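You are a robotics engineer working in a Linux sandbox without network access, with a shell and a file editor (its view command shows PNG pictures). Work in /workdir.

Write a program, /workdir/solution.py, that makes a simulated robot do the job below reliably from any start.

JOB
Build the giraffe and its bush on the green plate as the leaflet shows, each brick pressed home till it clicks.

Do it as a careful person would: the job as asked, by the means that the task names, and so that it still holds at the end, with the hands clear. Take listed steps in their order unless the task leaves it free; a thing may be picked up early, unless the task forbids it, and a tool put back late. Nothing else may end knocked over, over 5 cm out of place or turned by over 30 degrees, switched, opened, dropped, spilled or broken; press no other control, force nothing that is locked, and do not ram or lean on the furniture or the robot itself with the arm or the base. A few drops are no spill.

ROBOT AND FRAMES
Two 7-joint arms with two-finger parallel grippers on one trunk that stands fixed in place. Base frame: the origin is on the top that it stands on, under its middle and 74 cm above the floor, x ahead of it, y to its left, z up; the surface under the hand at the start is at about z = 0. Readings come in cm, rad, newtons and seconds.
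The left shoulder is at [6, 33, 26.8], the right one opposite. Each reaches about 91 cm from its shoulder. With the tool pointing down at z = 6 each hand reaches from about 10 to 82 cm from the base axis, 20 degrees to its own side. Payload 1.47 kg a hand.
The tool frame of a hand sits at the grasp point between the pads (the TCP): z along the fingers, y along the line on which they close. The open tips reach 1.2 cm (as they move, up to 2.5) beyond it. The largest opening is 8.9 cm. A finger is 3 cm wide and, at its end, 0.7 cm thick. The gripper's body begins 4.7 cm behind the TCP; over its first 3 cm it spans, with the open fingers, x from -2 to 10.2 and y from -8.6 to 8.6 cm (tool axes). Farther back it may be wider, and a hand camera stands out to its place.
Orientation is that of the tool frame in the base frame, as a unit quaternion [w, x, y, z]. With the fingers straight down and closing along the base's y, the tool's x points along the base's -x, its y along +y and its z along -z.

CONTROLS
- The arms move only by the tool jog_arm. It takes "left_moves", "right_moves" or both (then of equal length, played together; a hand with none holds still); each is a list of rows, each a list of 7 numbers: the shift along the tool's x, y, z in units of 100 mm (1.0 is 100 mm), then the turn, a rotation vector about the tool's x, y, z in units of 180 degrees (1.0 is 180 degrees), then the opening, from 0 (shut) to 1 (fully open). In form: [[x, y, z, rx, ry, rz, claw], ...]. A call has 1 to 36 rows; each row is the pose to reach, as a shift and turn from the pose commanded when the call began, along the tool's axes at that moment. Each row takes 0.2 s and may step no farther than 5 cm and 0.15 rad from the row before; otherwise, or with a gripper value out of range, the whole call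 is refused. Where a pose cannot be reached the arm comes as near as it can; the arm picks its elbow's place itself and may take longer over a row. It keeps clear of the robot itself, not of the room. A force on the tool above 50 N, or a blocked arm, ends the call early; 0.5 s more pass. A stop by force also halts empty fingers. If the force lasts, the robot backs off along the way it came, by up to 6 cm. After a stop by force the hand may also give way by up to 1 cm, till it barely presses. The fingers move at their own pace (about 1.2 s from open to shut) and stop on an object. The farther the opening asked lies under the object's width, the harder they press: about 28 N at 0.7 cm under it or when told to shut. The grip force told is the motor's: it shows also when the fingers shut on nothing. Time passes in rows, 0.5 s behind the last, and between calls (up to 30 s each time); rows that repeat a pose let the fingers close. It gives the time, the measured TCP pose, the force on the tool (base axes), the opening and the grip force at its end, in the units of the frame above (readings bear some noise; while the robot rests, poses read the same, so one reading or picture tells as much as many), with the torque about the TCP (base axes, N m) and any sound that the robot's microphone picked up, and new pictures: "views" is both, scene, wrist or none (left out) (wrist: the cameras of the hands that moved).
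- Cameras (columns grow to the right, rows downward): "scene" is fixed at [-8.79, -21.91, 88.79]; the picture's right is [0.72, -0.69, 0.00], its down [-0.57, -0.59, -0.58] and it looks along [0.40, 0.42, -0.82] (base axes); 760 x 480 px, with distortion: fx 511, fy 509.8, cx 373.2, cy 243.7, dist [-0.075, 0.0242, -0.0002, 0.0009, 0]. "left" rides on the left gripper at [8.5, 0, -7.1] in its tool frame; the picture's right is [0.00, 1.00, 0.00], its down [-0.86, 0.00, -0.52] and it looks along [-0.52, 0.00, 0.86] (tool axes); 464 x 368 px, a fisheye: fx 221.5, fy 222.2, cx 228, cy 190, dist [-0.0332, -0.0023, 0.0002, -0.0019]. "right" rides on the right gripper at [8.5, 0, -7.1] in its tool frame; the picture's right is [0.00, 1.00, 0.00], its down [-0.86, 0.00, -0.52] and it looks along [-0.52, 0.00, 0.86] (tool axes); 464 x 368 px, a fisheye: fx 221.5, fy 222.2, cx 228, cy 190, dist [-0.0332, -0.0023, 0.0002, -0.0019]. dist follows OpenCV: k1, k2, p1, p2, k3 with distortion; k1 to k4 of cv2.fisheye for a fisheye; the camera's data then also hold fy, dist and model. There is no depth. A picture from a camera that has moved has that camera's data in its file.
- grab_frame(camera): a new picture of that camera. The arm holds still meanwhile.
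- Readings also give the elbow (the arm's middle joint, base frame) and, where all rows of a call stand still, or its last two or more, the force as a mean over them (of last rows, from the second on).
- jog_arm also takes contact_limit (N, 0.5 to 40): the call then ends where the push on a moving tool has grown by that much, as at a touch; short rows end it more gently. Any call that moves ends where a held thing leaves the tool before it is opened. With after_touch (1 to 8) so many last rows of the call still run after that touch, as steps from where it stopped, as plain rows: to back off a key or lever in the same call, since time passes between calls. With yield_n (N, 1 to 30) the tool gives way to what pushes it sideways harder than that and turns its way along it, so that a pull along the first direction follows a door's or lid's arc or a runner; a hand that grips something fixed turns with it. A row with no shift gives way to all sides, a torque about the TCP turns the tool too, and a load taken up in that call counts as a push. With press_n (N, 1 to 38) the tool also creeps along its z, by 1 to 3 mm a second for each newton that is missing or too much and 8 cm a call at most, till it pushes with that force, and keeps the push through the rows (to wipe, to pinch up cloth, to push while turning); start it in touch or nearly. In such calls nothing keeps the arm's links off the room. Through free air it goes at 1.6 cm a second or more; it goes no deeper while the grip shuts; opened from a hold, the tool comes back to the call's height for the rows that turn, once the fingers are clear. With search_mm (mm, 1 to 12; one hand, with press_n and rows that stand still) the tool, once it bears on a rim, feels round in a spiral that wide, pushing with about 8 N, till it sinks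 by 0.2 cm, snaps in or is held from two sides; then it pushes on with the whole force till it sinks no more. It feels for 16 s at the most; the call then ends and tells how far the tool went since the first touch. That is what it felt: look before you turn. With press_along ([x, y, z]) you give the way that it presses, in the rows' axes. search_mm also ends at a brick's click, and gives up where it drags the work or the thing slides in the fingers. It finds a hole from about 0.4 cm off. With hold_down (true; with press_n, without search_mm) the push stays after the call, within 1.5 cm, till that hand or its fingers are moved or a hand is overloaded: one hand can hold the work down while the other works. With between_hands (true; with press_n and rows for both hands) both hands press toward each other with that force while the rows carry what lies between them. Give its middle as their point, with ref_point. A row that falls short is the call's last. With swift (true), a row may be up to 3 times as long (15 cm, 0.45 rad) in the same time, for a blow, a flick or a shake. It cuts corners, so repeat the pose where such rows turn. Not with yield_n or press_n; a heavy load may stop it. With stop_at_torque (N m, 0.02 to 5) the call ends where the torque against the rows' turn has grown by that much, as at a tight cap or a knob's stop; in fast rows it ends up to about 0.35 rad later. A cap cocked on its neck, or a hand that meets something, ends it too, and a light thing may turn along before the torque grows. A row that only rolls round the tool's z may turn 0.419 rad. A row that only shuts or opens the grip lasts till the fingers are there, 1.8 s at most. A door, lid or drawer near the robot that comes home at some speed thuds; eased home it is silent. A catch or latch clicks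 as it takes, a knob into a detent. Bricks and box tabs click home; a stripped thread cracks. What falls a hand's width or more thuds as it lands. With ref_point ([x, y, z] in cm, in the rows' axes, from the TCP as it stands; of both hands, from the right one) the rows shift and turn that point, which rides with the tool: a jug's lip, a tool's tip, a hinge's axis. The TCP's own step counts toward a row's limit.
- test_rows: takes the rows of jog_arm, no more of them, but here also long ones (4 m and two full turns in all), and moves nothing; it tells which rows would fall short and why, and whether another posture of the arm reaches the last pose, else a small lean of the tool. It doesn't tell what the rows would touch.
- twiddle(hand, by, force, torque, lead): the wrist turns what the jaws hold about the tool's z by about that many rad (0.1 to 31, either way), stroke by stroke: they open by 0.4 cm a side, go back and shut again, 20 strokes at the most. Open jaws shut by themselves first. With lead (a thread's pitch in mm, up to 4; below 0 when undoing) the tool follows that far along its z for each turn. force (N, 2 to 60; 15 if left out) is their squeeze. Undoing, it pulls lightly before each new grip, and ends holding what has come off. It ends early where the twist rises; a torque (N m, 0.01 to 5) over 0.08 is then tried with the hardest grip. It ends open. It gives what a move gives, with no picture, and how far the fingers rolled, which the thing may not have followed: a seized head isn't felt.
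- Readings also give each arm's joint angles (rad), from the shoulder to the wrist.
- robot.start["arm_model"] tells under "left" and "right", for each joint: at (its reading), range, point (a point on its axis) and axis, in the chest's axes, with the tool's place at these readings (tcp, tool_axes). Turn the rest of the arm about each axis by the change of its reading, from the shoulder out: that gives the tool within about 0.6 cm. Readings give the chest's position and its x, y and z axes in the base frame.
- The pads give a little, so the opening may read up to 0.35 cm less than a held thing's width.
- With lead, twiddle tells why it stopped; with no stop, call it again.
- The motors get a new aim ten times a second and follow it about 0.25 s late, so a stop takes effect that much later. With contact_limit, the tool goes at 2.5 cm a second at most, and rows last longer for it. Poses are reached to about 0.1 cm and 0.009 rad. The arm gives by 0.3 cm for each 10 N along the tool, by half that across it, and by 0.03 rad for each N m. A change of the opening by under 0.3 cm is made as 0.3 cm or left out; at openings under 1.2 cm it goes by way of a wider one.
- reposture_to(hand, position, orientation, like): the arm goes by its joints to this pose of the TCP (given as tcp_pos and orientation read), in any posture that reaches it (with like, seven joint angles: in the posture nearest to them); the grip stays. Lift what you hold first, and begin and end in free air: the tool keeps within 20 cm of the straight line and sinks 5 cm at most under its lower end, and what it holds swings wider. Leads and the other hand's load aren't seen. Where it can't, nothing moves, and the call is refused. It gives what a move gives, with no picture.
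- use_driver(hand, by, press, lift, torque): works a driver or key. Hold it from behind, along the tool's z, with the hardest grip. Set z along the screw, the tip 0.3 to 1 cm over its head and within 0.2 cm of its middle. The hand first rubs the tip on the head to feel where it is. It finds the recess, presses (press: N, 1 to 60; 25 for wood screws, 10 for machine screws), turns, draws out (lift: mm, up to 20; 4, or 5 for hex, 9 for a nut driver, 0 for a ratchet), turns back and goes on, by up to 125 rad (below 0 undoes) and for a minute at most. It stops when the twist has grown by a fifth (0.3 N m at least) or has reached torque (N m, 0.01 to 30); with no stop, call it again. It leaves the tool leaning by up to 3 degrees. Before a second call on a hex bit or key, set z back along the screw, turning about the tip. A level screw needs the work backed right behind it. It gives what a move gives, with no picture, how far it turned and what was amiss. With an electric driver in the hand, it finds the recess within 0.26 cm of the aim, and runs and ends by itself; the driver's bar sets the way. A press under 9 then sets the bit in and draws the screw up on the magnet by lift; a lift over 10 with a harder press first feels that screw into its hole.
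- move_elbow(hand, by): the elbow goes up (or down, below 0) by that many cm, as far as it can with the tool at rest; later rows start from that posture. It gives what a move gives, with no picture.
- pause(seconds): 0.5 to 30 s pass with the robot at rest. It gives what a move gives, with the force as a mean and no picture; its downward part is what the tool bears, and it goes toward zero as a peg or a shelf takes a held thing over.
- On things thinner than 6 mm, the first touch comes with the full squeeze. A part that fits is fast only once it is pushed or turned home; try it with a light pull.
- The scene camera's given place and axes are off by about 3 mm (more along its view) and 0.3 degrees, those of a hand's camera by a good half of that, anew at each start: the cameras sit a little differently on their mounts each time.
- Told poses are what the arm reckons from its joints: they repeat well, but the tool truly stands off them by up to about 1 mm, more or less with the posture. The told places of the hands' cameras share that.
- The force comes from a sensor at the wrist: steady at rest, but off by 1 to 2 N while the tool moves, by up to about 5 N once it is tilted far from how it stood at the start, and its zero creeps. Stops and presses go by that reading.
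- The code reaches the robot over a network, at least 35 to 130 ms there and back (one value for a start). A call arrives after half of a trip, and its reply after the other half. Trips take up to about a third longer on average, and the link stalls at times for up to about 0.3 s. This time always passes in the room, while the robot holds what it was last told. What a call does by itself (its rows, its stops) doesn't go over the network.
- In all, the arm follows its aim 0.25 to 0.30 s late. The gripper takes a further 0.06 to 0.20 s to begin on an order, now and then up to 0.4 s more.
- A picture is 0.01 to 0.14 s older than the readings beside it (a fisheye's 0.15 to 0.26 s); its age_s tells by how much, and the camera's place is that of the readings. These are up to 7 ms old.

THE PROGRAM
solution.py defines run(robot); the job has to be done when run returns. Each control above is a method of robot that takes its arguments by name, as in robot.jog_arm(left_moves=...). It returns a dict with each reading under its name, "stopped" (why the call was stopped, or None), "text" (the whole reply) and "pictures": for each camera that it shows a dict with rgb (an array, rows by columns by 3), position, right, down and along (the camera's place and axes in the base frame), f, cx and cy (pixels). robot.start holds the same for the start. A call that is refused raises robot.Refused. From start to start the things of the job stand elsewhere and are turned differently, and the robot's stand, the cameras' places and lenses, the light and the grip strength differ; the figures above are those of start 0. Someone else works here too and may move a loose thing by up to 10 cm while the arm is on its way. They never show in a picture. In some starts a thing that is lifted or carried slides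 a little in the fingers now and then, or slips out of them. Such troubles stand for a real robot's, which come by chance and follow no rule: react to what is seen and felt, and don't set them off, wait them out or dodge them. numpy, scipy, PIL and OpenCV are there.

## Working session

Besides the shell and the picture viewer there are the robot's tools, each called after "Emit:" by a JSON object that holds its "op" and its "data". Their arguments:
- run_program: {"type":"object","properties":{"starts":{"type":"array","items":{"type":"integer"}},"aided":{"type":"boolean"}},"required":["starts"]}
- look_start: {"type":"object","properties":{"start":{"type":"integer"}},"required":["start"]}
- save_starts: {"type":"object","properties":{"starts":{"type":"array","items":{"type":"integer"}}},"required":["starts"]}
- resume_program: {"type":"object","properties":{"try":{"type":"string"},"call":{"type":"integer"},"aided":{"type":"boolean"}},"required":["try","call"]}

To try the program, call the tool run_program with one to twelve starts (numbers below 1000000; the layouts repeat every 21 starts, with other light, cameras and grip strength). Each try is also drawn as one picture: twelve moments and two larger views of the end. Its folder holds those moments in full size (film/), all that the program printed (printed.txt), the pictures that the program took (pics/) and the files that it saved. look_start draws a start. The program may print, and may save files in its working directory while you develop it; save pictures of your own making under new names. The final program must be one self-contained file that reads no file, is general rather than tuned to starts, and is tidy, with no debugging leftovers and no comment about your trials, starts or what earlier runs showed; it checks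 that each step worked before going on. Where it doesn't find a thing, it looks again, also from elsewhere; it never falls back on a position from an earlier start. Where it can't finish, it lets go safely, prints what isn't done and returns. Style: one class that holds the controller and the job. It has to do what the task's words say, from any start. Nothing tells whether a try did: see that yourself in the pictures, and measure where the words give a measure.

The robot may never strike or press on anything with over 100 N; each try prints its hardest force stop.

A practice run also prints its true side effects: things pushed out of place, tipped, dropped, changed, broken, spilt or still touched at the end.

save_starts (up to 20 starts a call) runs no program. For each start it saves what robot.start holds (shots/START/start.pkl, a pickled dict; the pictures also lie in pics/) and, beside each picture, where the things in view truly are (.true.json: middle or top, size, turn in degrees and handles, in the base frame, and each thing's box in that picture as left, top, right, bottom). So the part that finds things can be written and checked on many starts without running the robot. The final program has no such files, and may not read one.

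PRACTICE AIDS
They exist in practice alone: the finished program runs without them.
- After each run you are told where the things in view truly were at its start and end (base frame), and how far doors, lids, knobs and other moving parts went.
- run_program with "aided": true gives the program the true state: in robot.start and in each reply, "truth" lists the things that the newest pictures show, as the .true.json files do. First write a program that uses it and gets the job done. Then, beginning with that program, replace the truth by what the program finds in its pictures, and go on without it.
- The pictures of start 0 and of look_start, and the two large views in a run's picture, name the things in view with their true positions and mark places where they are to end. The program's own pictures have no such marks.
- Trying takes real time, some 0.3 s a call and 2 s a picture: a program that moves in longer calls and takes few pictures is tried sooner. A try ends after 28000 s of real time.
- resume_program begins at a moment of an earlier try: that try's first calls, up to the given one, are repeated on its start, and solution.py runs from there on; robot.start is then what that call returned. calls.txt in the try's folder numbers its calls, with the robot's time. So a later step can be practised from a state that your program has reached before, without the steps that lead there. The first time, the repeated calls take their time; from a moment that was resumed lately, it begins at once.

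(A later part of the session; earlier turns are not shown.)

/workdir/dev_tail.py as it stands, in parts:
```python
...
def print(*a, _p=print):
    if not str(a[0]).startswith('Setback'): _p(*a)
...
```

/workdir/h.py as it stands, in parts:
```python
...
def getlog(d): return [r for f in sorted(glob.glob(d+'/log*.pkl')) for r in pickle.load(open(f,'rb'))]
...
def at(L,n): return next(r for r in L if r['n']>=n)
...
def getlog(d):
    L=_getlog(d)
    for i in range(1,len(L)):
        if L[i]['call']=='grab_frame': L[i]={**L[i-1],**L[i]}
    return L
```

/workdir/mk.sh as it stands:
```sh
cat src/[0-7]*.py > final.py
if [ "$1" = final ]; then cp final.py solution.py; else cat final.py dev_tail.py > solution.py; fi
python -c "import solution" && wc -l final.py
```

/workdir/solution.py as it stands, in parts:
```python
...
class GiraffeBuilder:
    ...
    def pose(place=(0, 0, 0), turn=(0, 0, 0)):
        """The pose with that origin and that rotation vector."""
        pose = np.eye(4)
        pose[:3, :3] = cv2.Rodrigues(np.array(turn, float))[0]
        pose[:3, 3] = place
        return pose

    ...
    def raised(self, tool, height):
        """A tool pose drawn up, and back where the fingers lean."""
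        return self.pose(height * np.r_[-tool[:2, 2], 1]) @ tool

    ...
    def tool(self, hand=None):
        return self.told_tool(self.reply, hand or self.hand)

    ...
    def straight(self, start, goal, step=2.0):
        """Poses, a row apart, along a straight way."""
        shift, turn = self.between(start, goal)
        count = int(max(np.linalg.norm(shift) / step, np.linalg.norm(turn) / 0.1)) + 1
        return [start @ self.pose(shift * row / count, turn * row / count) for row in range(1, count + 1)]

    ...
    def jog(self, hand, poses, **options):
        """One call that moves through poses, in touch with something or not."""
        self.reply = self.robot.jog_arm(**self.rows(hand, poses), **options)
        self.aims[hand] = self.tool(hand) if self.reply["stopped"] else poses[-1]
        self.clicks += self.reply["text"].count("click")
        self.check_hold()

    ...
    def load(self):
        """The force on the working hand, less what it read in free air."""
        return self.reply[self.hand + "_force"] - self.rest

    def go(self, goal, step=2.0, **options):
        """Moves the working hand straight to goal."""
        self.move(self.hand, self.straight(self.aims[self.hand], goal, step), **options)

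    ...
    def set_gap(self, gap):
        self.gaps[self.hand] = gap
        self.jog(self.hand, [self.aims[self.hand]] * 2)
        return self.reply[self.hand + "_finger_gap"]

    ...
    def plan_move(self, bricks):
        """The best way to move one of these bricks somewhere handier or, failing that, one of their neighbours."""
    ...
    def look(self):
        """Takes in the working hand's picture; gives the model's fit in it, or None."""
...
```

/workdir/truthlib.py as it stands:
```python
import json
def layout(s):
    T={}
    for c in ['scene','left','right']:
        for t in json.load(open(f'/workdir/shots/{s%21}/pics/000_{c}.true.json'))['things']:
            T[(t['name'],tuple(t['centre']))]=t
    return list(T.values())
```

```bash
cd /workdir; cat e11.py | head -30; echo ------; cat h.py; echo -----; cat ed.py
```

```text
def _experiment(B):
    B.hand = 'left'; print(B.reply['left_joint angles'], B.tool()[:3,3])
    B.unwind('left'); print(B.reply['text'][:900])
------
import pickle,glob,time,sys
exec(''.join(open(f).read() for f in sorted(glob.glob('src/[0-7]*.py'))))
np.set_printoptions(precision=3,suppress=True,linewidth=200)
_S0=pickle.load(open('shots/0/start.pkl','rb'))
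def builder(): return GiraffeBuilder(Record(start=_S0))
def load(f):
    L=pickle.load(open(f,'rb')); B=builder()
    R=[(r,h) for i,r in enumerate(L[1:],1) for h in ('left','right') if h in r['pictures'] and np.linalg.norm(np.subtract(r[h+'_tcp_pos'],L[i-1][h+'_tcp_pos']))>.5]
    for h in ('left','right'):
        W=[r for r,k in R if k==h and r[h+'_finger_gap']>8][:4]
        if W: B.calibrate(h,W)
    V=[]
    for r,h in R: V.append(B.make_view(r,h)); V[-1].truth=r.get('truth'); V[-1].rgb=r['pictures'][h]['rgb']
    return B,V
def overlay(B,v,P,size=520,pad=8,box=None,r=20):
    uv=B.project(v,P); c=(uv.max(0)+uv.min(0))/2; w=(uv.max(0)-uv.min(0)).max()+2*pad
    if box: c=np.array(box[:2]);w=box[2]
    k=size/w; M=np.array([[k,0,size/2-k*c[0]],[0,k,size/2-k*c[1]]])
    im=cv2.warpAffine(v.rgb[...,::-1].astype(np.uint8),M,(size,size),flags=cv2.INTER_CUBIC)
    for p in uv: cv2.circle(im,tuple(np.int32((M@[*p,1])*16)),r,(255,0,255),-1,cv2.LINE_AA,4)
    return im
def sheet(ims,n,name='v/a.png'):
    ims=ims+[ims[0]*0]*(-len(ims)%n); cv2.imwrite(name,np.vstack([np.hstack(ims[i:i+n]) for i in range(0,len(ims),n)]))
def bgr(v): return v.rgb[...,::-1].astype(np.uint8).copy()
def outline(im,m,c=(255,0,255)):
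    cv2.drawContours(im,cv2.findContours(m.astype(np.uint8),cv2.RETR_LIST,cv2.CHAIN_APPROX_NONE)[0],-1,c,1); return im

from truthlib import layout
def kind(n):
    c='lime' if 'light' in n else n.split()[0]
    k='plate' if 'plate' in n else ('2x2 round' if c=='lime' else '1x1 round') if 'round' in n else {'two':'2x2','three':'2x3','six':'2x6'}[n.split()[1].split('-')[2]]+(' slope' if 'slope' in n else '')
    return c,k
def tpose(B,t): return B.pose([*t['centre'][:2],t['foot_top_z'][0]],[0,0,np.radians(t['yaw'])])
def startview(s):
    r=pickle.load(open(f'shots/{s}/start.pkl','rb')); B=builder(); B.calibrate('right',[r]); v=B.make_view(r,'right'); v.truth=layout(s); return B,v
def lastrun(s=None,k=-1): return sorted(glob.glob('runs/*_start%s'%('*' if s is None else s)))[k]
def getlog(d): return [r for f in sorted(glob.glob(d+'/log*.pkl')) for r in pickle.load(open(f,'rb'))]
def restore(r):
    B=builder(); S=r['state']; B.reply=r; B.hand=S['hand']; B.plate=S['plate']; B.built=B.slots[:S['built']]; B.leaflet=S['leaflet']; B.mounts=S['mounts']; B.table_tints=dict(S.get('tints') or {h:np.array([-.22,-.37,5.15]) for h in SIDES})
    B.bricks=[Record(**dict(b,shape=shp(B,b['shape']),trusted=b.get('trusted',True))) for b in S['bricks']]
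    B.held=S['held'] and Record(colour=S['held'][0],shape=shp(B,S['held'][1]),pose=S['held'][2],felt=False,score=0); B.upset=dict(S.get('upset',{})); B.failed=list(S.get('failed',[])); B.table=S.get('table',B.table); B.visited=list(S.get('visited',[])); return B
def shp(B,n): return B.shapes[n] if '/' not in n else B.shapes[n.split('/')[0]].fallen[int(n.split('/')[1])]
def at(L,n): return next(r for r in L if r['n']>=n)
def pview(B,r,h=None):
    h=h or B.hand; v=B.make_view(r,h); v.rgb=r['pictures'][h]['rgb']; v.truth=r.get('truth'); return v
_getlog=getlog
def getlog(d):
    L=_getlog(d)
    for i in range(1,len(L)):
        if L[i]['call']=='grab_frame': L[i]={**L[i-1],**L[i]}
    return L
-----
import glob
def rep(a,b,n=1):
    hits=[f for f in glob.glob('/workdir/src/*.py') if a in open(f).read()]
    assert len(hits)==1,(hits,a[:70]); s=open(hits[0]).read(); assert n is None or s.count(a)==n,(s.count(a),a[:70]); open(hits[0],'w').write(s.replace(a,b))
def meth(name,new):
    import re
    for f in glob.glob('/workdir/src/*.py'):
        s=open(f).read(); m=re.search(r'(    @staticmethod\n)?    def '+name+r'\(.*?(?=\n    (?:@|def |# -)|\n\ndef |\Z)',s,re.S)
        if m: open(f,'w').write(s[:m.start()]+(new.strip('\n')+'\n' if new else '')+s[m.end()+(0 if new else 1):]); return
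    raise KeyError(name)
```

```bash
cd /workdir; cat src/10_geom.py src/15_view.py src/20_fit.py
```

```text
    # ---------------------------------------------------------------- geometry

    @staticmethod
    def pose(place=(0, 0, 0), turn=(0, 0, 0)):
        """The pose with that origin and that rotation vector."""
        pose = np.eye(4)
        pose[:3, :3] = cv2.Rodrigues(np.array(turn, float))[0]
        pose[:3, 3] = place
        return pose

    @staticmethod
    def carry(pose, points):
        """Points of a pose's frame, in the frame around it."""
        return np.asarray(points) @ pose[:3, :3].T + pose[:3, 3]

    @staticmethod
    def within(pose, points):
        """Points of the frame around a pose, in the pose's frame."""
        return (np.asarray(points) - pose[:3, 3]) @ pose[:3, :3]

    @staticmethod
    def wrap(angle):
        return (angle + np.pi) % (2 * np.pi) - np.pi

    @staticmethod
    def yaw(pose):
        return np.arctan2(pose[1, 0], pose[0, 0])

    def spun(self, pose, angle):
        """A pose turned about its own z."""
        return pose @ self.pose(turn=[0, 0, angle])

    def raised(self, tool, height):
        """A tool pose drawn up, and back where the fingers lean."""
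        return self.pose(height * np.r_[-tool[:2, 2], 1]) @ tool

    def flat(self, pose):
        """A pose set level on the table."""
        return self.pose([*pose[:2, 3], 0], [0, 0, self.yaw(pose)])

    @staticmethod
    def between(start, goal):
        """The shift and the rotation vector from one pose to another, in the first one's axes."""
        change = np.linalg.inv(start) @ goal
        return change[:3, 3], Rotation.from_matrix(change[:3, :3]).as_rotvec()

    @staticmethod
    def line(a, b, weight=1.0, step=0.2):
        """Edge samples (point, tangent, weight) along a line, short of its ends."""
        a, b = np.array(a, float), np.array(b, float)
        length = np.linalg.norm(b - a)
        along = np.linspace(0.14, length - 0.14, max(2, int(length / step)))[:, None]
        tangent = (b - a) / length
        return np.hstack([a + along * tangent, np.tile([*tangent, weight], (len(along), 1))])

    @staticmethod
    def ring(middle, radius, count, weight=1.0):
        """Edge samples round a level circle."""
        angle = (np.arange(count) + 0.5) * 2 * np.pi / count
        cos, sin, zero = np.cos(angle), np.sin(angle), np.zeros(count)
        return np.c_[middle + radius * np.c_[cos, sin, zero], -sin, cos, zero, zero + weight]

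    def cylinder(self, radius, top, weight=1.0):
        """The edges, corners and bounding planes of an upright cylinder."""
        edges = np.vstack([self.ring([0, 0, z], radius, int(30.7 * radius), weight) for z in (0, top)])
        planes = [[*normal, radius] for normal in self.ring([0, 0, 0], 1, 32)[:, :3]] + [[0, 0, 1, top], [0, 0, -1, 0]]
        return Record(form="round", half=np.array([radius] * 2), top=top, studs=np.zeros((0, 3)), edges=edges,
                      corners=edges[:, :3], planes=np.array(planes), hollow=self.ring([0, 0, 0], radius - WALL, 24))

    def prism(self, x, y, top, form):
        """The same for a plain or a sloped block."""
        profile = [(-x, 0), (x, 0), (x, top), (-x, top)]
        if form == "slope":
            profile[2:3] = [(x, LIP), (PITCH - PLAY - x, top)]
        edges, planes = [], [[0, 1, 0, y], [0, -1, 0, y]]
        for (ax, az), (bx, bz) in zip(profile, profile[1:] + profile[:1]):
            edges += [self.line((ax, side, az), (bx, side, bz)) for side in (-y, y)]
            edges.append(self.line((ax, -y, az), (ax, y, az)))
            normal = np.array([bz - az, 0, ax - bx]) / np.hypot(bz - az, ax - bx)
            planes.append([*normal, normal @ (ax, 0, az)])
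        inner = np.array([[1, 1, 0], [-1, 1, 0], [-1, -1, 0], [1, -1, 0]]) * [x - WALL, y - WALL, 0]
        return Record(form=form, half=np.array([x, y]), top=top, edges=np.vstack(edges), planes=np.array(planes),
                      corners=np.array([(px, side, pz) for px, pz in profile for side in (-y, y)]),
                      hollow=np.vstack([self.line(inner[i - 1], inner[i]) for i in range(4)]))

    def make_shape(self, name):
        """One kind of brick as it stands upright, with the ways in which it can lie after a fall."""
        long, wide, form = SHAPES[name]
        x, y = long * PITCH / 2 - PLAY, wide * PITCH / 2 - PLAY
        top = PLATE if name == "plate" else LAYER
        shape = self.cylinder(x, top) if form == "round" else self.prism(x, y, top, form)
        shape.name, shape.kind, shape.twins = name, shape, 1 if form == "slope" else 4 if long == wide else 2
        shape.studs = np.array([[(i - (long - 1) / 2) * PITCH, (j - (wide - 1) / 2) * PITCH, top + STUD_HEIGHT]
                                for i in range(1 if form == "slope" else long) for j in range(wide)])
        rims = np.vstack([self.ring(stud, STUD_RADIUS, 10)[:, :3] for stud in shape.studs])
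        waist = [self.ring([0, 0, share * top], x, 16)[:, :3] for share in (0.25, 0.5, 0.75) if form == "round"]
        shape.outline = np.vstack([shape.corners, rims])
        shape.skin = np.vstack([shape.corners, rims[::2], shape.edges[::2, :3], *waist])
        shape.edges = np.vstack([shape.edges] + [self.ring(stud, STUD_BORE, 10, 0.3) for stud in shape.studs])
        shape.ups = np.array([[0.0, 0, 1]])
        downs = [(0, 0, -1), (0, 0, 1), (1, 0, 0)] + [(0, 1, 0)] * (long > wide) + [(1, 1, 0)] * (name == "2x2 round")
        if form == "slope":
            downs[1:] = (-1, 0, 0), (0, 1, 0), (0, -1, 0), (top + STUD_HEIGHT - LIP, 0, x - shape.studs[0, 0] - STUD_RADIUS)
        shape.fallen = [self.lay(shape, np.array(down) / np.linalg.norm(down)) for down in downs]
        return shape

    def lay(self, shape, down):
        """A shape as it lies when that direction of its own points down; x runs the way its studs point.

        Its ups are the directions of which one has to be turned upward next, to get it on its feet.
        """
        on_side = abs(down[2]) < 1
        ahead = [0, 0, 1] - down[2] * down if on_side else np.array([1.0, 0, 0])
        ahead /= np.linalg.norm(ahead)
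        lie = np.eye(4)
        lie[:3, :3] = ahead, np.cross(ahead, down), -down
        outline = self.carry(lie, shape.outline)
        low, high = outline.min(0), outline.max(0)
        lie[:3, 3] = -np.r_[(low + high)[:2] / 2, low[2]]
        ups = lie[None, :3, 2]
        if down[2] == 1 or (on_side and high[1] - low[1] > FULL_GAP):
            ups = np.array([[0, 1, 0], [0, -1, 0], [1, 0, 0], [-1, 0, 0]])
        body = Record(**{**vars(shape), "edges": np.vstack([shape.edges, shape.hollow]), "studs": np.zeros((0, 3))})
        stud = self.cylinder(STUD_RADIUS, STUD_HEIGHT, 0.4)
        return Record(name=shape.name, kind=shape, form="box" if on_side and shape.form == "round" else shape.form,
                      lie=lie, ups=ups, half=(high - low)[:2] / 2, top=high[2] - low[2], twins=1 if on_side else shape.twins,
                      parts=[(body, lie)] + [(stud, lie @ self.pose(top - [0, 0, STUD_HEIGHT])) for top in shape.studs],
                      **{key: self.carry(lie, getattr(shape, key)) for key in ("corners", "outline", "skin")})
    # -------------------------------------------------- gripper and hand camera

    @staticmethod
    def tip(gap):
        """How far the finger tips reach beyond the TCP at this opening."""
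        return np.sqrt(5.5 ** 2 - (gap / 2 - 0.9) ** 2) - 3.0

    def gripper_boxes(self, gap):
        """Low and high corners, in the tool frame, of boxes round the fingers and then the body."""
        tip, inner = self.tip(gap), gap / 2
        finger = np.array([[[-1.6, inner, tip - 2.0], [1.6, inner + 0.75, tip]],
                           [[-1.6, inner, -4.7], [1.6, inner + 1.35, tip - 0.45]],
                           [[-1.9, inner, -4.7], [1.9, inner + 2.0, tip - 3.9]],
                           [[-1.9, inner, -4.7], [1.9, min(inner + 4.3, 8.6), tip - 5.0]]])
        span = min(max(inner + 4.3, 6.4), 8.6)
        body = [[[-2.2, -span, -8.0], [2.2, span, -4.7]], [[0, -3.5, -11.0], [11.0, 3.5, -4.7]],
                [[-5.0, -6.0, -32.0], [5.0, 6.0, -7.7]]]
        return np.vstack([finger, np.sort(finger * [1, -1, 1], axis=1), body])

    @staticmethod
    def box_corners(boxes):
        return np.array([list(product(*box.T)) for box in boxes])

    def finger_edges(self, gap):
        """The outline of the finger ends as the hand's camera sees it."""
        tip, edges = self.tip(gap) - 0.21, []
        for side in (-1, 1):
            pad, back = side * (gap / 2 + 0.02), side * (gap / 2 + 0.7)
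            edges += [self.line((-1.46, pad, tip - 0.3), (-1.46, pad, tip - 2.4)),
                      self.line((-1.1, pad, tip), (1.0, pad, tip)),
                      self.line((1.6, back, tip - 0.2), (1.6, back, tip - 1.6)),
                      self.line((1.58, pad + side * 0.08, tip - 0.1), (1.58, back - side * 0.1, tip - 0.1), 2, 0.12)]
        return np.vstack(edges)

    @staticmethod
    def told_tool(reply, hand):
        """The tool's pose in a reply."""
        w, x, y, z = reply[hand + "_orientation"]
        tool = np.eye(4)
        tool[:3, :3], tool[:3, 3] = Rotation.from_quat([x, y, z, w]).as_matrix(), reply[hand + "_tcp_pos"]
        return tool

    def make_view(self, reply, hand):
        """A hand camera's picture with its geometry and the part of it that the gripper leaves clear."""
        picture, tool = reply["pictures"][hand], self.told_tool(reply, hand)
        if hand not in self.mounts:
            axes = Rotation.from_matrix(np.c_[picture["right"], picture["down"], picture["along"]])
            self.mounts[hand] = np.linalg.inv(tool) @ self.pose(picture["position"], axes.as_rotvec())
        rgb = np.asarray(picture["rgb"], np.float32)
        view = Record(tool=tool, eye=tool @ self.mounts[hand], gap=reply[hand + "_finger_gap"], clock=reply["clock"],
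                      smooth=cv2.GaussianBlur(rgb, (0, 0), 0.6), dist=np.array(picture["dist"]),
                      focal=np.array([picture["f"], picture["fy"]]), centre=np.array([picture["cx"], picture["cy"]]))
        covered = np.ones(rgb.shape[:2], np.uint8)
        cv2.circle(covered, tuple(np.int32(view.centre)), int(view.focal[0]), 0, -1)
        covered[:2] = covered[int(self.project(view, self.carry(tool, [1.9, 0, -4.4]))[1]):] = 1
        for corners in self.box_corners(self.gripper_boxes(view.gap)[:8]):
            self.paint(covered, self.project(view, self.carry(tool, corners)))
        view.clear = 1 - cv2.dilate(covered, np.ones((3, 3), np.uint8))
        red, green, blue = np.moveaxis(np.log(view.smooth + 6), 2, 0)
        view.tint = np.dstack([green - red, blue - green, red])
        if hand in self.table_tints:
            view.colours = self.sort_colours(view, self.table_tints[hand])
        soft = np.log(view.smooth + 25)
        view.relief = np.linalg.norm(soft - cv2.medianBlur(soft, 5), axis=2) + 1e-4
        return view

    @staticmethod
    def paint(mask, pixels, value=1):
        """Fills the convex hull of these pixels."""
        cv2.fillConvexPoly(mask, cv2.convexHull(np.int32(np.round(pixels * 16))), value, cv2.LINE_8, 4)
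        return mask

    def calibrate(self, hand, replies):
        """Learns where a camera sits, from the fingers in its pictures, and what tint it gives the table between the arms."""
        table = np.array(list(product(range(12, 36), range(-28, 29), [0])))
        fits, tints = [], []
        for view in (self.make_view(reply, hand) for reply in replies):
            pixels, edges = self.project(view, table), self.finger_edges(view.gap)
            near = np.linalg.norm(table - view.eye[:3, 3], axis=1) < 1.4 * view.eye[2, 3] + 5
            tints.append(self.sample(view.tint, pixels[near & (self.sample(view.clear, pixels) > 0.5)]))
            for depth in (-0.5, 0, 0.5):
                fit = self.fit(view, view.tool @ self.pose([0, 0, depth]), lambda pose: edges,
                               [0.5] * 3 + [1e-4] * 3, (8, 6, 4, 2.5, 1.5, 1.5))
                fits.append((fit.score, self.within(view.tool, fit.pose[:3, 3])))
        best = max(score for score, _ in fits)
        self.mounts[hand][:3, 3] -= np.median([shift for score, shift in fits if score > best - 0.1], axis=0)
        self.table_tints[hand] = np.median(np.vstack(tints), axis=0)
    # ------------------------------------------------- fitting models to edges

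    def project(self, view, points):
        """Where points of the base frame lie in a hand camera's picture."""
        seen = self.within(view.eye, points)
        aside = np.hypot(seen[..., 0], seen[..., 1]) + 1e-9
        angle = np.minimum(np.arctan2(aside, seen[..., 2]), 1.5)
        radius = angle * np.polyval([*view.dist[::-1], 1], angle ** 2)
        return seen[..., :2] * (radius / aside)[..., None] * view.focal + view.centre

    def back_project(self, view, pixels, height):
        """Where the rays of these pixels meet a level plane."""
        flat = (np.asarray(pixels, float) - view.centre) / view.focal
        radius = np.linalg.norm(flat, axis=-1, keepdims=True) + 1e-9
        angle = radius
        for _ in range(6):
            angle = radius / np.polyval([*view.dist[::-1], 1], np.minimum(angle, 1.4) ** 2)
        ray = np.concatenate([flat / radius * np.sin(angle), np.cos(angle)], -1) @ view.eye[:3, :3].T
        return view.eye[:3, 3] + ray * (height - view.eye[2, 3]) / np.minimum(ray[..., 2:], -1e-3)

    @staticmethod
    def sample(image, pixels, mode=cv2.INTER_NEAREST):
        """An image's values at pixels given in an array of any shape; zero outside."""
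        flat = pixels.reshape(-1, 2).astype(np.float32)
        grid = np.vstack([flat, np.zeros((1024 - len(flat) % 1024, 2), np.float32)]).reshape(-1, 1024, 2)
        values = cv2.remap(image, grid, None, mode).reshape(-1, *image.shape[2:])
        return values[:len(flat)].reshape(pixels.shape[:-1] + image.shape[2:])

    def hidden(self, view, points, shape, pose):
        """Which points a brick hides from the camera."""
        start = self.within(pose, points)
        way = self.within(pose, view.eye[:3, 3]) - start
        room = shape.planes[:, 3] - 0.012 - start @ shape.planes[:, :3].T
        rate = way @ shape.planes[:, :3].T + 1e-12
        enter = np.where(rate < 0, room / rate, 0).max(1)
        leave = np.where(rate > 0, room / rate, 1).min(1)
        hidden = np.maximum(enter, 0) < leave
        for share in (0.02, 0.5, 0.95):
            along = (shape.top + share * STUD_HEIGHT - start[:, 2]) / (way[:, 2] + 1e-12)
            crossing = start[:, :2] + along[:, None] * way[:, :2]
            apart = np.linalg.norm(crossing[:, None] - shape.studs[:, :2], axis=2).min(1, initial=9)
            hidden |= (along > 0) & (along < 1) & (apart < STUD_RADIUS + 0.05)
        return hidden

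    def visible_edges(self, view, pose, parts, others, clear):
        """The edge samples of parts (shape, pose within pose) that the view shows."""
        found = []
        for shape, place in parts:
            edges = shape.edges
            if shape.form == "round":
                eye = self.within(pose @ place, view.eye[:3, 3])
                spread = np.arccos(min(1, shape.half[0] / (np.hypot(*eye[:2]) + 1e-9)))
                for angle in np.arctan2(eye[1], eye[0]) + np.array([-spread, spread]):
                    foot = shape.half[0] * np.array([np.cos(angle), np.sin(angle), 0])
                    edges = np.vstack([edges, self.line(foot, foot + [0, 0, shape.top], edges[0, 6])])
            found.append(np.c_[self.carry(place, edges[:, :3]), edges[:, 3:6] @ place[:3, :3].T, edges[:, 6]])
        edges = np.vstack(found)
        edges = edges[self.sample(clear, self.project(view, self.carry(pose, edges[:, :3]))) > 0]
        for shape, place in [(shape, pose @ place) for shape, place in parts] + list(others):
            edges = edges[~self.hidden(view, self.carry(pose, edges[:, :3]), shape, place)]
        return edges

    def match_edges(self, view, pose, edges, reach):
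        """For each sample: pixels to the nearest edge, its strength, and how the pose moves the sample."""
        pixels = self.project(view, self.carry(pose, edges[:, :3]))
        along = self.project(view, self.carry(pose, edges[:, :3] + 0.01 * edges[:, 3:6])) - pixels
        scale = np.linalg.norm(along, axis=1, keepdims=True) + 1e-9
        along /= scale
        across = along[:, ::-1] * [1, -1]
        steps = np.arange(-reach - 1, reach + 1.1, 0.5)
        probes = pixels[:, None] + steps[:, None] * across[:, None]
        profile = sum(self.sample(view.smooth, probes + shift * along[:, None], cv2.INTER_CUBIC)
                      for shift in (-0.7, 0, 0.7)) / 3
        slope = np.linalg.norm(profile[:, 2:] - profile[:, :-2], axis=2)
        before, here, after = slope[:, :-2], slope[:, 1:-1], slope[:, 2:]
        steps = steps[2:-2]
        merit = (here > before) * (here >= after) * here / (here + 25) / (1 + (steps / reach) ** 2)
        best = np.arange(len(edges)), merit.argmax(1)
        bend = np.minimum(before[best] - 2 * here[best] + after[best], -1e-6)
        miss = steps[best[1]] + np.clip(0.25 * (before[best] - after[best]) / bend, -0.25, 0.25)
        strength = (merit[best] > 0) * here[best] ** 2 / (here[best] ** 2 + 36)
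        moves = np.stack([((self.project(view, self.carry(pose @ nudge, edges[:, :3])) - pixels) * across).sum(1)
                          for nudge in self.nudges], 1) / 1e-4
        return miss, strength, np.minimum(1, scale[:, 0] / 0.06), moves

    def fit(self, view, guess, edges_at, spread, reaches=(4, 2.5, 1.5, 1.5)):
        """Moves a model from guess onto the picture's edges.

        spread tells how far it may be off along and about its own axes. Gives the pose,
        the share of its edges that were found and the number of samples in sight.
        """
        stiffness = np.diag(1 / np.square(spread))
        change, pose, score, edges = np.zeros(6), guess, 0.0, []
        for reach in reaches:
            edges = edges_at(pose)
            if len(edges) < 12:
                return Record(pose=guess, score=0.0, count=0)
            miss, strength, size, moves = self.match_edges(view, pose, edges, reach)
            worth = edges[:, 6] * size
            step = np.zeros(6)
            for width in reach * np.array([0.8, 0.5, 0.3, 0.25]):
                weight = worth * strength / (1 + ((miss - moves @ step) / width) ** 2) ** 2
                step = np.linalg.solve(moves.T @ (moves * weight[:, None]) + stiffness,
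                                       moves.T @ (weight * miss) - stiffness @ change)
            change += step
            pose = guess @ self.pose(change[:3], change[3:])
            score = np.average(strength * np.exp(-((miss - moves @ step) / 0.7) ** 2), weights=worth)
        return Record(pose=pose, score=score, count=len(edges))
```

```bash
cd /workdir; python - <<'E'
from h import *
L=getlog('runs/029_start235')
r=at(L,52); print(r['n'],r['call'],r['left_tcp_pos'],r['left_finger_gap'])
for n in (44,47,50,52,55,58,60,64):
    r=at(L,n); print(n,r['call'],r.get('left_tcp_pos'),r.get('left_finger_gap'),r.get('left_force'),[l for l in r['text'].split('\n') if 'heard' in l])
    for t in r.get('truth') or []:
        if 'green' in t.get('name',''): print('   ',{k:v for k,v in t.items() if k not in('box','handles')})
pickle.dump(at(L,52)['state'],open('/workdir/st.pkl','wb'))
E
```

```text
52 jog_arm [25.96, 10.62, 10.58] 4.68
44 jog_arm [25.77, 10.64, 7.92] 0.0 [0.4, 0.3, -0.1] []
    {'name': 'green base plate', 'centre': [25.2, 13.6, 0.5], 'size': [12.8, 9.6, 1.1], 'yaw': -171.0, 'tilt': 0, 'foot_top_z': [0.0, 1.1]}
    {'name': 'light green round brick', 'centre': [25.8, 10.7, 2.1], 'size': [3.2, 3.2, 2.3], 'yaw': 99.0, 'tilt': 13, 'foot_top_z': [0.5, 3.7]}
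47 grab_frame [25.75, 10.61, 14.44] 3.01 [0.1, 0.0, 0.3] []
    {'name': 'green base plate', 'centre': [25.2, 13.6, 0.5], 'size': [12.8, 9.6, 1.1], 'yaw': -171.0, 'tilt': 0, 'foot_top_z': [0.0, 1.1]}
    {'name': 'light green round brick', 'centre': [25.8, 10.7, 2.1], 'size': [3.2, 3.2, 2.3], 'yaw': 99.0, 'tilt': 13, 'foot_top_z': [0.5, 3.7]}
50 jog_arm [25.77, 10.62, 14.38] 4.68 [0.2, 0.2, -0.1] []
    {'name': 'green base plate', 'centre': [25.2, 13.6, 0.5], 'size': [12.8, 9.6, 1.1], 'yaw': -171.0, 'tilt': 0, 'foot_top_z': [0.0, 1.1]}
    {'name': 'light green round brick', 'centre': [25.8, 10.7, 2.1], 'size': [3.2, 3.2, 2.3], 'yaw': 99.0, 'tilt': 13, 'foot_top_z': [0.5, 3.7]}
52 jog_arm [25.96, 10.62, 10.58] 4.68 [0.1, 0.2, 0.2] []
    {'name': 'green base plate', 'centre': [25.2, 13.6, 0.5], 'size': [12.8, 9.6, 1.1], 'yaw': -171.0, 'tilt': 0, 'foot_top_z': [0.0, 1.1]}
    {'name': 'light green round brick', 'centre': [25.8, 10.7, 2.1], 'size': [3.2, 3.2, 2.3], 'yaw': 99.0, 'tilt': 13, 'foot_top_z': [0.5, 3.7]}
55 jog_arm [25.84, 10.61, 4.13] 3.17 [0.4, 0.0, 1.3] []
    {'name': 'green base plate', 'centre': [25.3, 13.6, 0.5], 'size': [12.8, 9.6, 1.1], 'yaw': -171.0, 'tilt': 0, 'foot_top_z': [0.0, 1.1]}
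    {'name': 'light green round brick', 'centre': [25.9, 10.7, 2.1], 'size': [3.2, 3.2, 2.3], 'yaw': 100.0, 'tilt': 13, 'foot_top_z': [0.5, 3.7]}
58 jog_arm [30.61, 24.81, 10.58] 3.17 [0.3, 0.1, -0.4] []
    {'name': 'green base plate', 'centre': [27.6, 25.0, 6.8], 'size': [12.8, 9.6, 1.1], 'yaw': -94.0, 'tilt': 4, 'foot_top_z': [5.9, 7.7]}
    {'name': 'light green round brick', 'centre': [30.5, 24.9, 8.6], 'size': [3.2, 3.2, 2.3], 'yaw': 177.0, 'tilt': 13, 'foot_top_z': [7.0, 10.2]}
60 jog_arm [30.39, 29.89, 9.52] 3.17 [0.5, 0.1, 0.0] []
    {'name': 'green base plate', 'centre': [27.1, 28.7, 6.3], 'size': [12.8, 9.6, 1.1], 'yaw': -66.0, 'tilt': 7, 'foot_top_z': [4.8, 7.7]}
    {'name': 'light green round brick', 'centre': [30.0, 29.9, 7.6], 'size': [3.2, 3.2, 2.3], 'yaw': -156.0, 'tilt': 3, 'foot_top_z': [6.3, 8.9]}
64 jog_arm [30.59, 29.81, 10.99] 4.64 [0.5, 0.1, 0.3] []
    {'name': 'green base plate', 'centre': [26.1, 28.7, 1.5], 'size': [12.8, 9.6, 1.1], 'yaw': -66.0, 'tilt': 12, 'foot_top_z': [0.0, 3.0]}
    {'name': 'light green round brick', 'centre': [29.0, 30.0, 2.5], 'size': [3.2, 3.2, 2.3], 'yaw': -156.0, 'tilt': 2, 'foot_top_z': [1.3, 3.8]}
```

```bash
cd /workdir; cat > e12.py <<'E'

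def _restore(B):
    S = pickle.load(open('/workdir/st.pkl', 'rb'))
    def shp(n): return B.shapes[n] if '/' not in n else B.shapes[n.split('/')[0]].fallen[int(n.split('/')[1])]
    B.hand = S['hand']; B.plate = S['plate']; B.built = B.slots[:S['built']]; B.leaflet = S['leaflet']; B.mounts = S['mounts']; B.table_tints = S['tints']
    B.bricks = [Record(**dict(b, shape=shp(b['shape']))) for b in S['bricks']]; B.upset = S['upset']; B.table = S['table']; B.surveys = 1
    B.gaps[B.hand] = B.reply[B.hand + '_finger_gap']
def _tr(B, tag):
    B.reply = {**B.reply, **B.robot.grab_frame(camera='left')}
    print(tag, B.tool()[:3,3], B.reply['left_force'], B.reply['left_wrist_torque'], B.reply['left_finger_gap'], [(t['centre'], t['yaw'], t['tilt']) for t in B.reply['truth'] if 'green' in t['name']])
E
cat > e13.py <<'E'
def _experiment(B):
    _restore(B); B.look()
    g = B.plan_move([b for b in B.bricks if b.colour == 'lime'])
    B.go(B.raised(g.pose, 2.4), 1.5); B.go(g.pose, 0.5, contact_limit=8); B.set_gap(0); _tr(B, 'gripped')
    grip = B.tool()
    B.go(B.raised(grip, 0.8), 0.4); _tr(B, 'lift'); B.go(grip, 0.4)
    foot = B.pose([*g.brick.pose[:2,3], 1.0])
    for axis in ([1,0,0], [-1,0,0], [0,1,0], [0,-1,0]):
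        for a in (0.12, 0.24):
            goal = B.pose([0,0,1.4*a]) @ foot @ B.pose(turn=B.plate[:3,:3] @ np.array(axis) * a) @ np.linalg.inv(foot) @ grip
            B.jog('left', B.straight(B.aims['left'], goal, 0.2)); _tr(B, f'tilt {axis} {a}')
        B.jog('left', B.straight(B.aims['left'], B.raised(grip, 0.8), 0.4)); _tr(B, 'lift')
        if [t for t in B.reply['truth'] if 'plate' in t['name']][0]['centre'][2] < 0.65: break
        B.go(grip, 0.4)
E
sh mk.sh; cat e12.py e13.py >> solution.py
```

```text
1803 final.py
```

Emit:
{"op": "resume_program", "data": {"try": "029_start235", "call": 52, "aided": true}}

```text
start 235: the program ran to its end; ended at 114 s after 20 calls; force stops 0; side effects: giraffe is still touched; picture: runs/030_start235/film.png
truly, at the start (base frame, cm): green base plate middle [25.2, 13.5, 0.5], turned -171.0 degrees; brown two-by-two brick middle [19.2, 45.5, 1.2], turned 31.0 degrees; brown two-by-two brick middle [24.9, 46.5, 1.2], turned -88.0 degrees; light green round brick middle [24.2, 34.7, 1.2], turned 174.0 degrees; yellow two-by-two brick middle [33.0, 38.1, 1.2], turned 113.0 degrees; yellow two-by-two brick middle [37.0, 50.5, 1.2], turned -180.0 degrees; yellow two-by-six brick middle [21.3, -11.1, 1.2], turned 86.0 degrees; yellow two-by-two sloped brick middle [37.5, 45.2, 1.2], turned -89.0 degrees; orange two-by-two brick middle [31.9, 49.6, 1.2], turned -179.0 degrees; yellow two-by-two brick middle [15.7, 52.8, 1.2], turned -98.0 degrees; yellow two-by-two sloped brick middle [18.3, 31.9, 1.2], turned -166.0 degrees; orange two-by-two brick middle [23.1, 39.6, 1.2], turned -90.0 degrees; yellow two-by-two brick middle [22.6, 54.0, 1.2], turned -87.0 degrees; orange two-by-two brick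 middle [12.7, 42.4, 1.2], turned -129.0 degrees; yellow two-by-three brick middle [16.7, -1.2, 1.2], turned 23.0 degrees; yellow two-by-three sloped brick middle [24.8, 2.4, 1.2], turned -153.0 degrees
truly, at the end (base frame, cm): green base plate middle [25.3, 13.6, 0.5], turned -171.0 degrees; brown two-by-two brick middle [19.2, 45.5, 1.2], turned 31.0 degrees; brown two-by-two brick middle [24.9, 46.5, 1.2], turned -88.0 degrees; light green round brick middle [25.8, 10.7, 3.0], turned 99.0 degrees; yellow two-by-two brick middle [33.0, 38.1, 1.2], turned 113.0 degrees; yellow two-by-two brick middle [37.0, 50.5, 1.2], turned -180.0 degrees; yellow two-by-six brick middle [21.3, -11.1, 1.2], turned 86.0 degrees; yellow two-by-two sloped brick middle [37.5, 45.2, 1.2], turned -89.0 degrees; orange two-by-two brick middle [31.9, 49.6, 1.2], turned -179.0 degrees; yellow two-by-two sloped brick middle [18.3, 31.9, 1.2], turned -166.0 degrees; orange two-by-two brick middle [23.1, 39.6, 1.2], turned -90.0 degrees; yellow two-by-two brick middle [22.6, 54.0, 1.2], turned -87.0 degrees; yellow two-by-three brick middle [16.7, -1.2, 1.2], turned 23.0 degrees; yellow two-by-three sloped brick middle [24.8, 2.4, 1.2], turned -153.0 degrees; brown round brick middle [36.2, 33.4, 1.2], turned 161.0 degrees; brown round brick middle [38.8, 40.5, 1.2], turned 148.0 degrees
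gripped [25.82 10.61  4.13] [0.2, 0.1, 0.4] [-0.01, 0.02, 0.02] 3.17 [([25.3, 13.6, 0.5], -171.0, 0), ([25.8, 10.7, 2.1], 100.0, 13)]
lift [25.88 10.55  4.89] [0.3, 0.3, -0.5] [-0.07, 0.04, 0.01] 3.17 [([25.3, 13.6, 1.3], -171.0, 1), ([25.9, 10.7, 2.9], 100.0, 13)]
tilt [1, 0, 0] 0.12 [25.83 10.29  4.24] [0.2, 0.2, -0.2] [-0.05, 0.05, 0.01] 3.17 [([25.3, 13.7, 0.9], -171.0, 3), ([25.9, 10.6, 2.3], 99.0, 7)]
tilt [1, 0, 0] 0.24 [26.01  9.82  4.42] [0.2, -0.1, 0.0] [-0.03, 0.05, 0.02] 3.17 [([25.3, 13.7, 1.5], -171.0, 9), ([25.9, 10.5, 2.6], 100.0, 6)]
lift [25.83 10.66  4.92] [0.7, -0.1, -0.5] [-0.01, 0.09, 0.0] 3.17 [([25.3, 13.6, 1.1], -171.0, 4), ([25.8, 10.7, 2.9], 100.0, 13)]
tilt [-1, 0, 0] 0.12 [25.74 11.02  4.24] [0.1, 0.2, -0.1] [-0.04, 0.0, 0.0] 3.17 [([25.3, 13.6, 0.5], -171.0, 0), ([25.8, 10.9, 2.3], 100.0, 19)]
tilt [-1, 0, 0] 0.24 [25.75 11.29  4.3 ] [-0.1, -0.3, 0.5] [-0.05, -0.02, 0.0] 3.17 [([25.3, 13.6, 0.5], -171.0, 0), ([25.8, 11.0, 2.4], 100.0, 25)]
lift [25.8  10.66  4.93] [0.1, 0.3, 0.0] [-0.04, 0.01, 0.01] 3.17 [([25.3, 13.6, 0.5], -171.0, 0), ([25.8, 10.7, 3.0], 99.0, 13)]
END built 0 calls 20 t 114.3 cpu 2 setbacks 0
```

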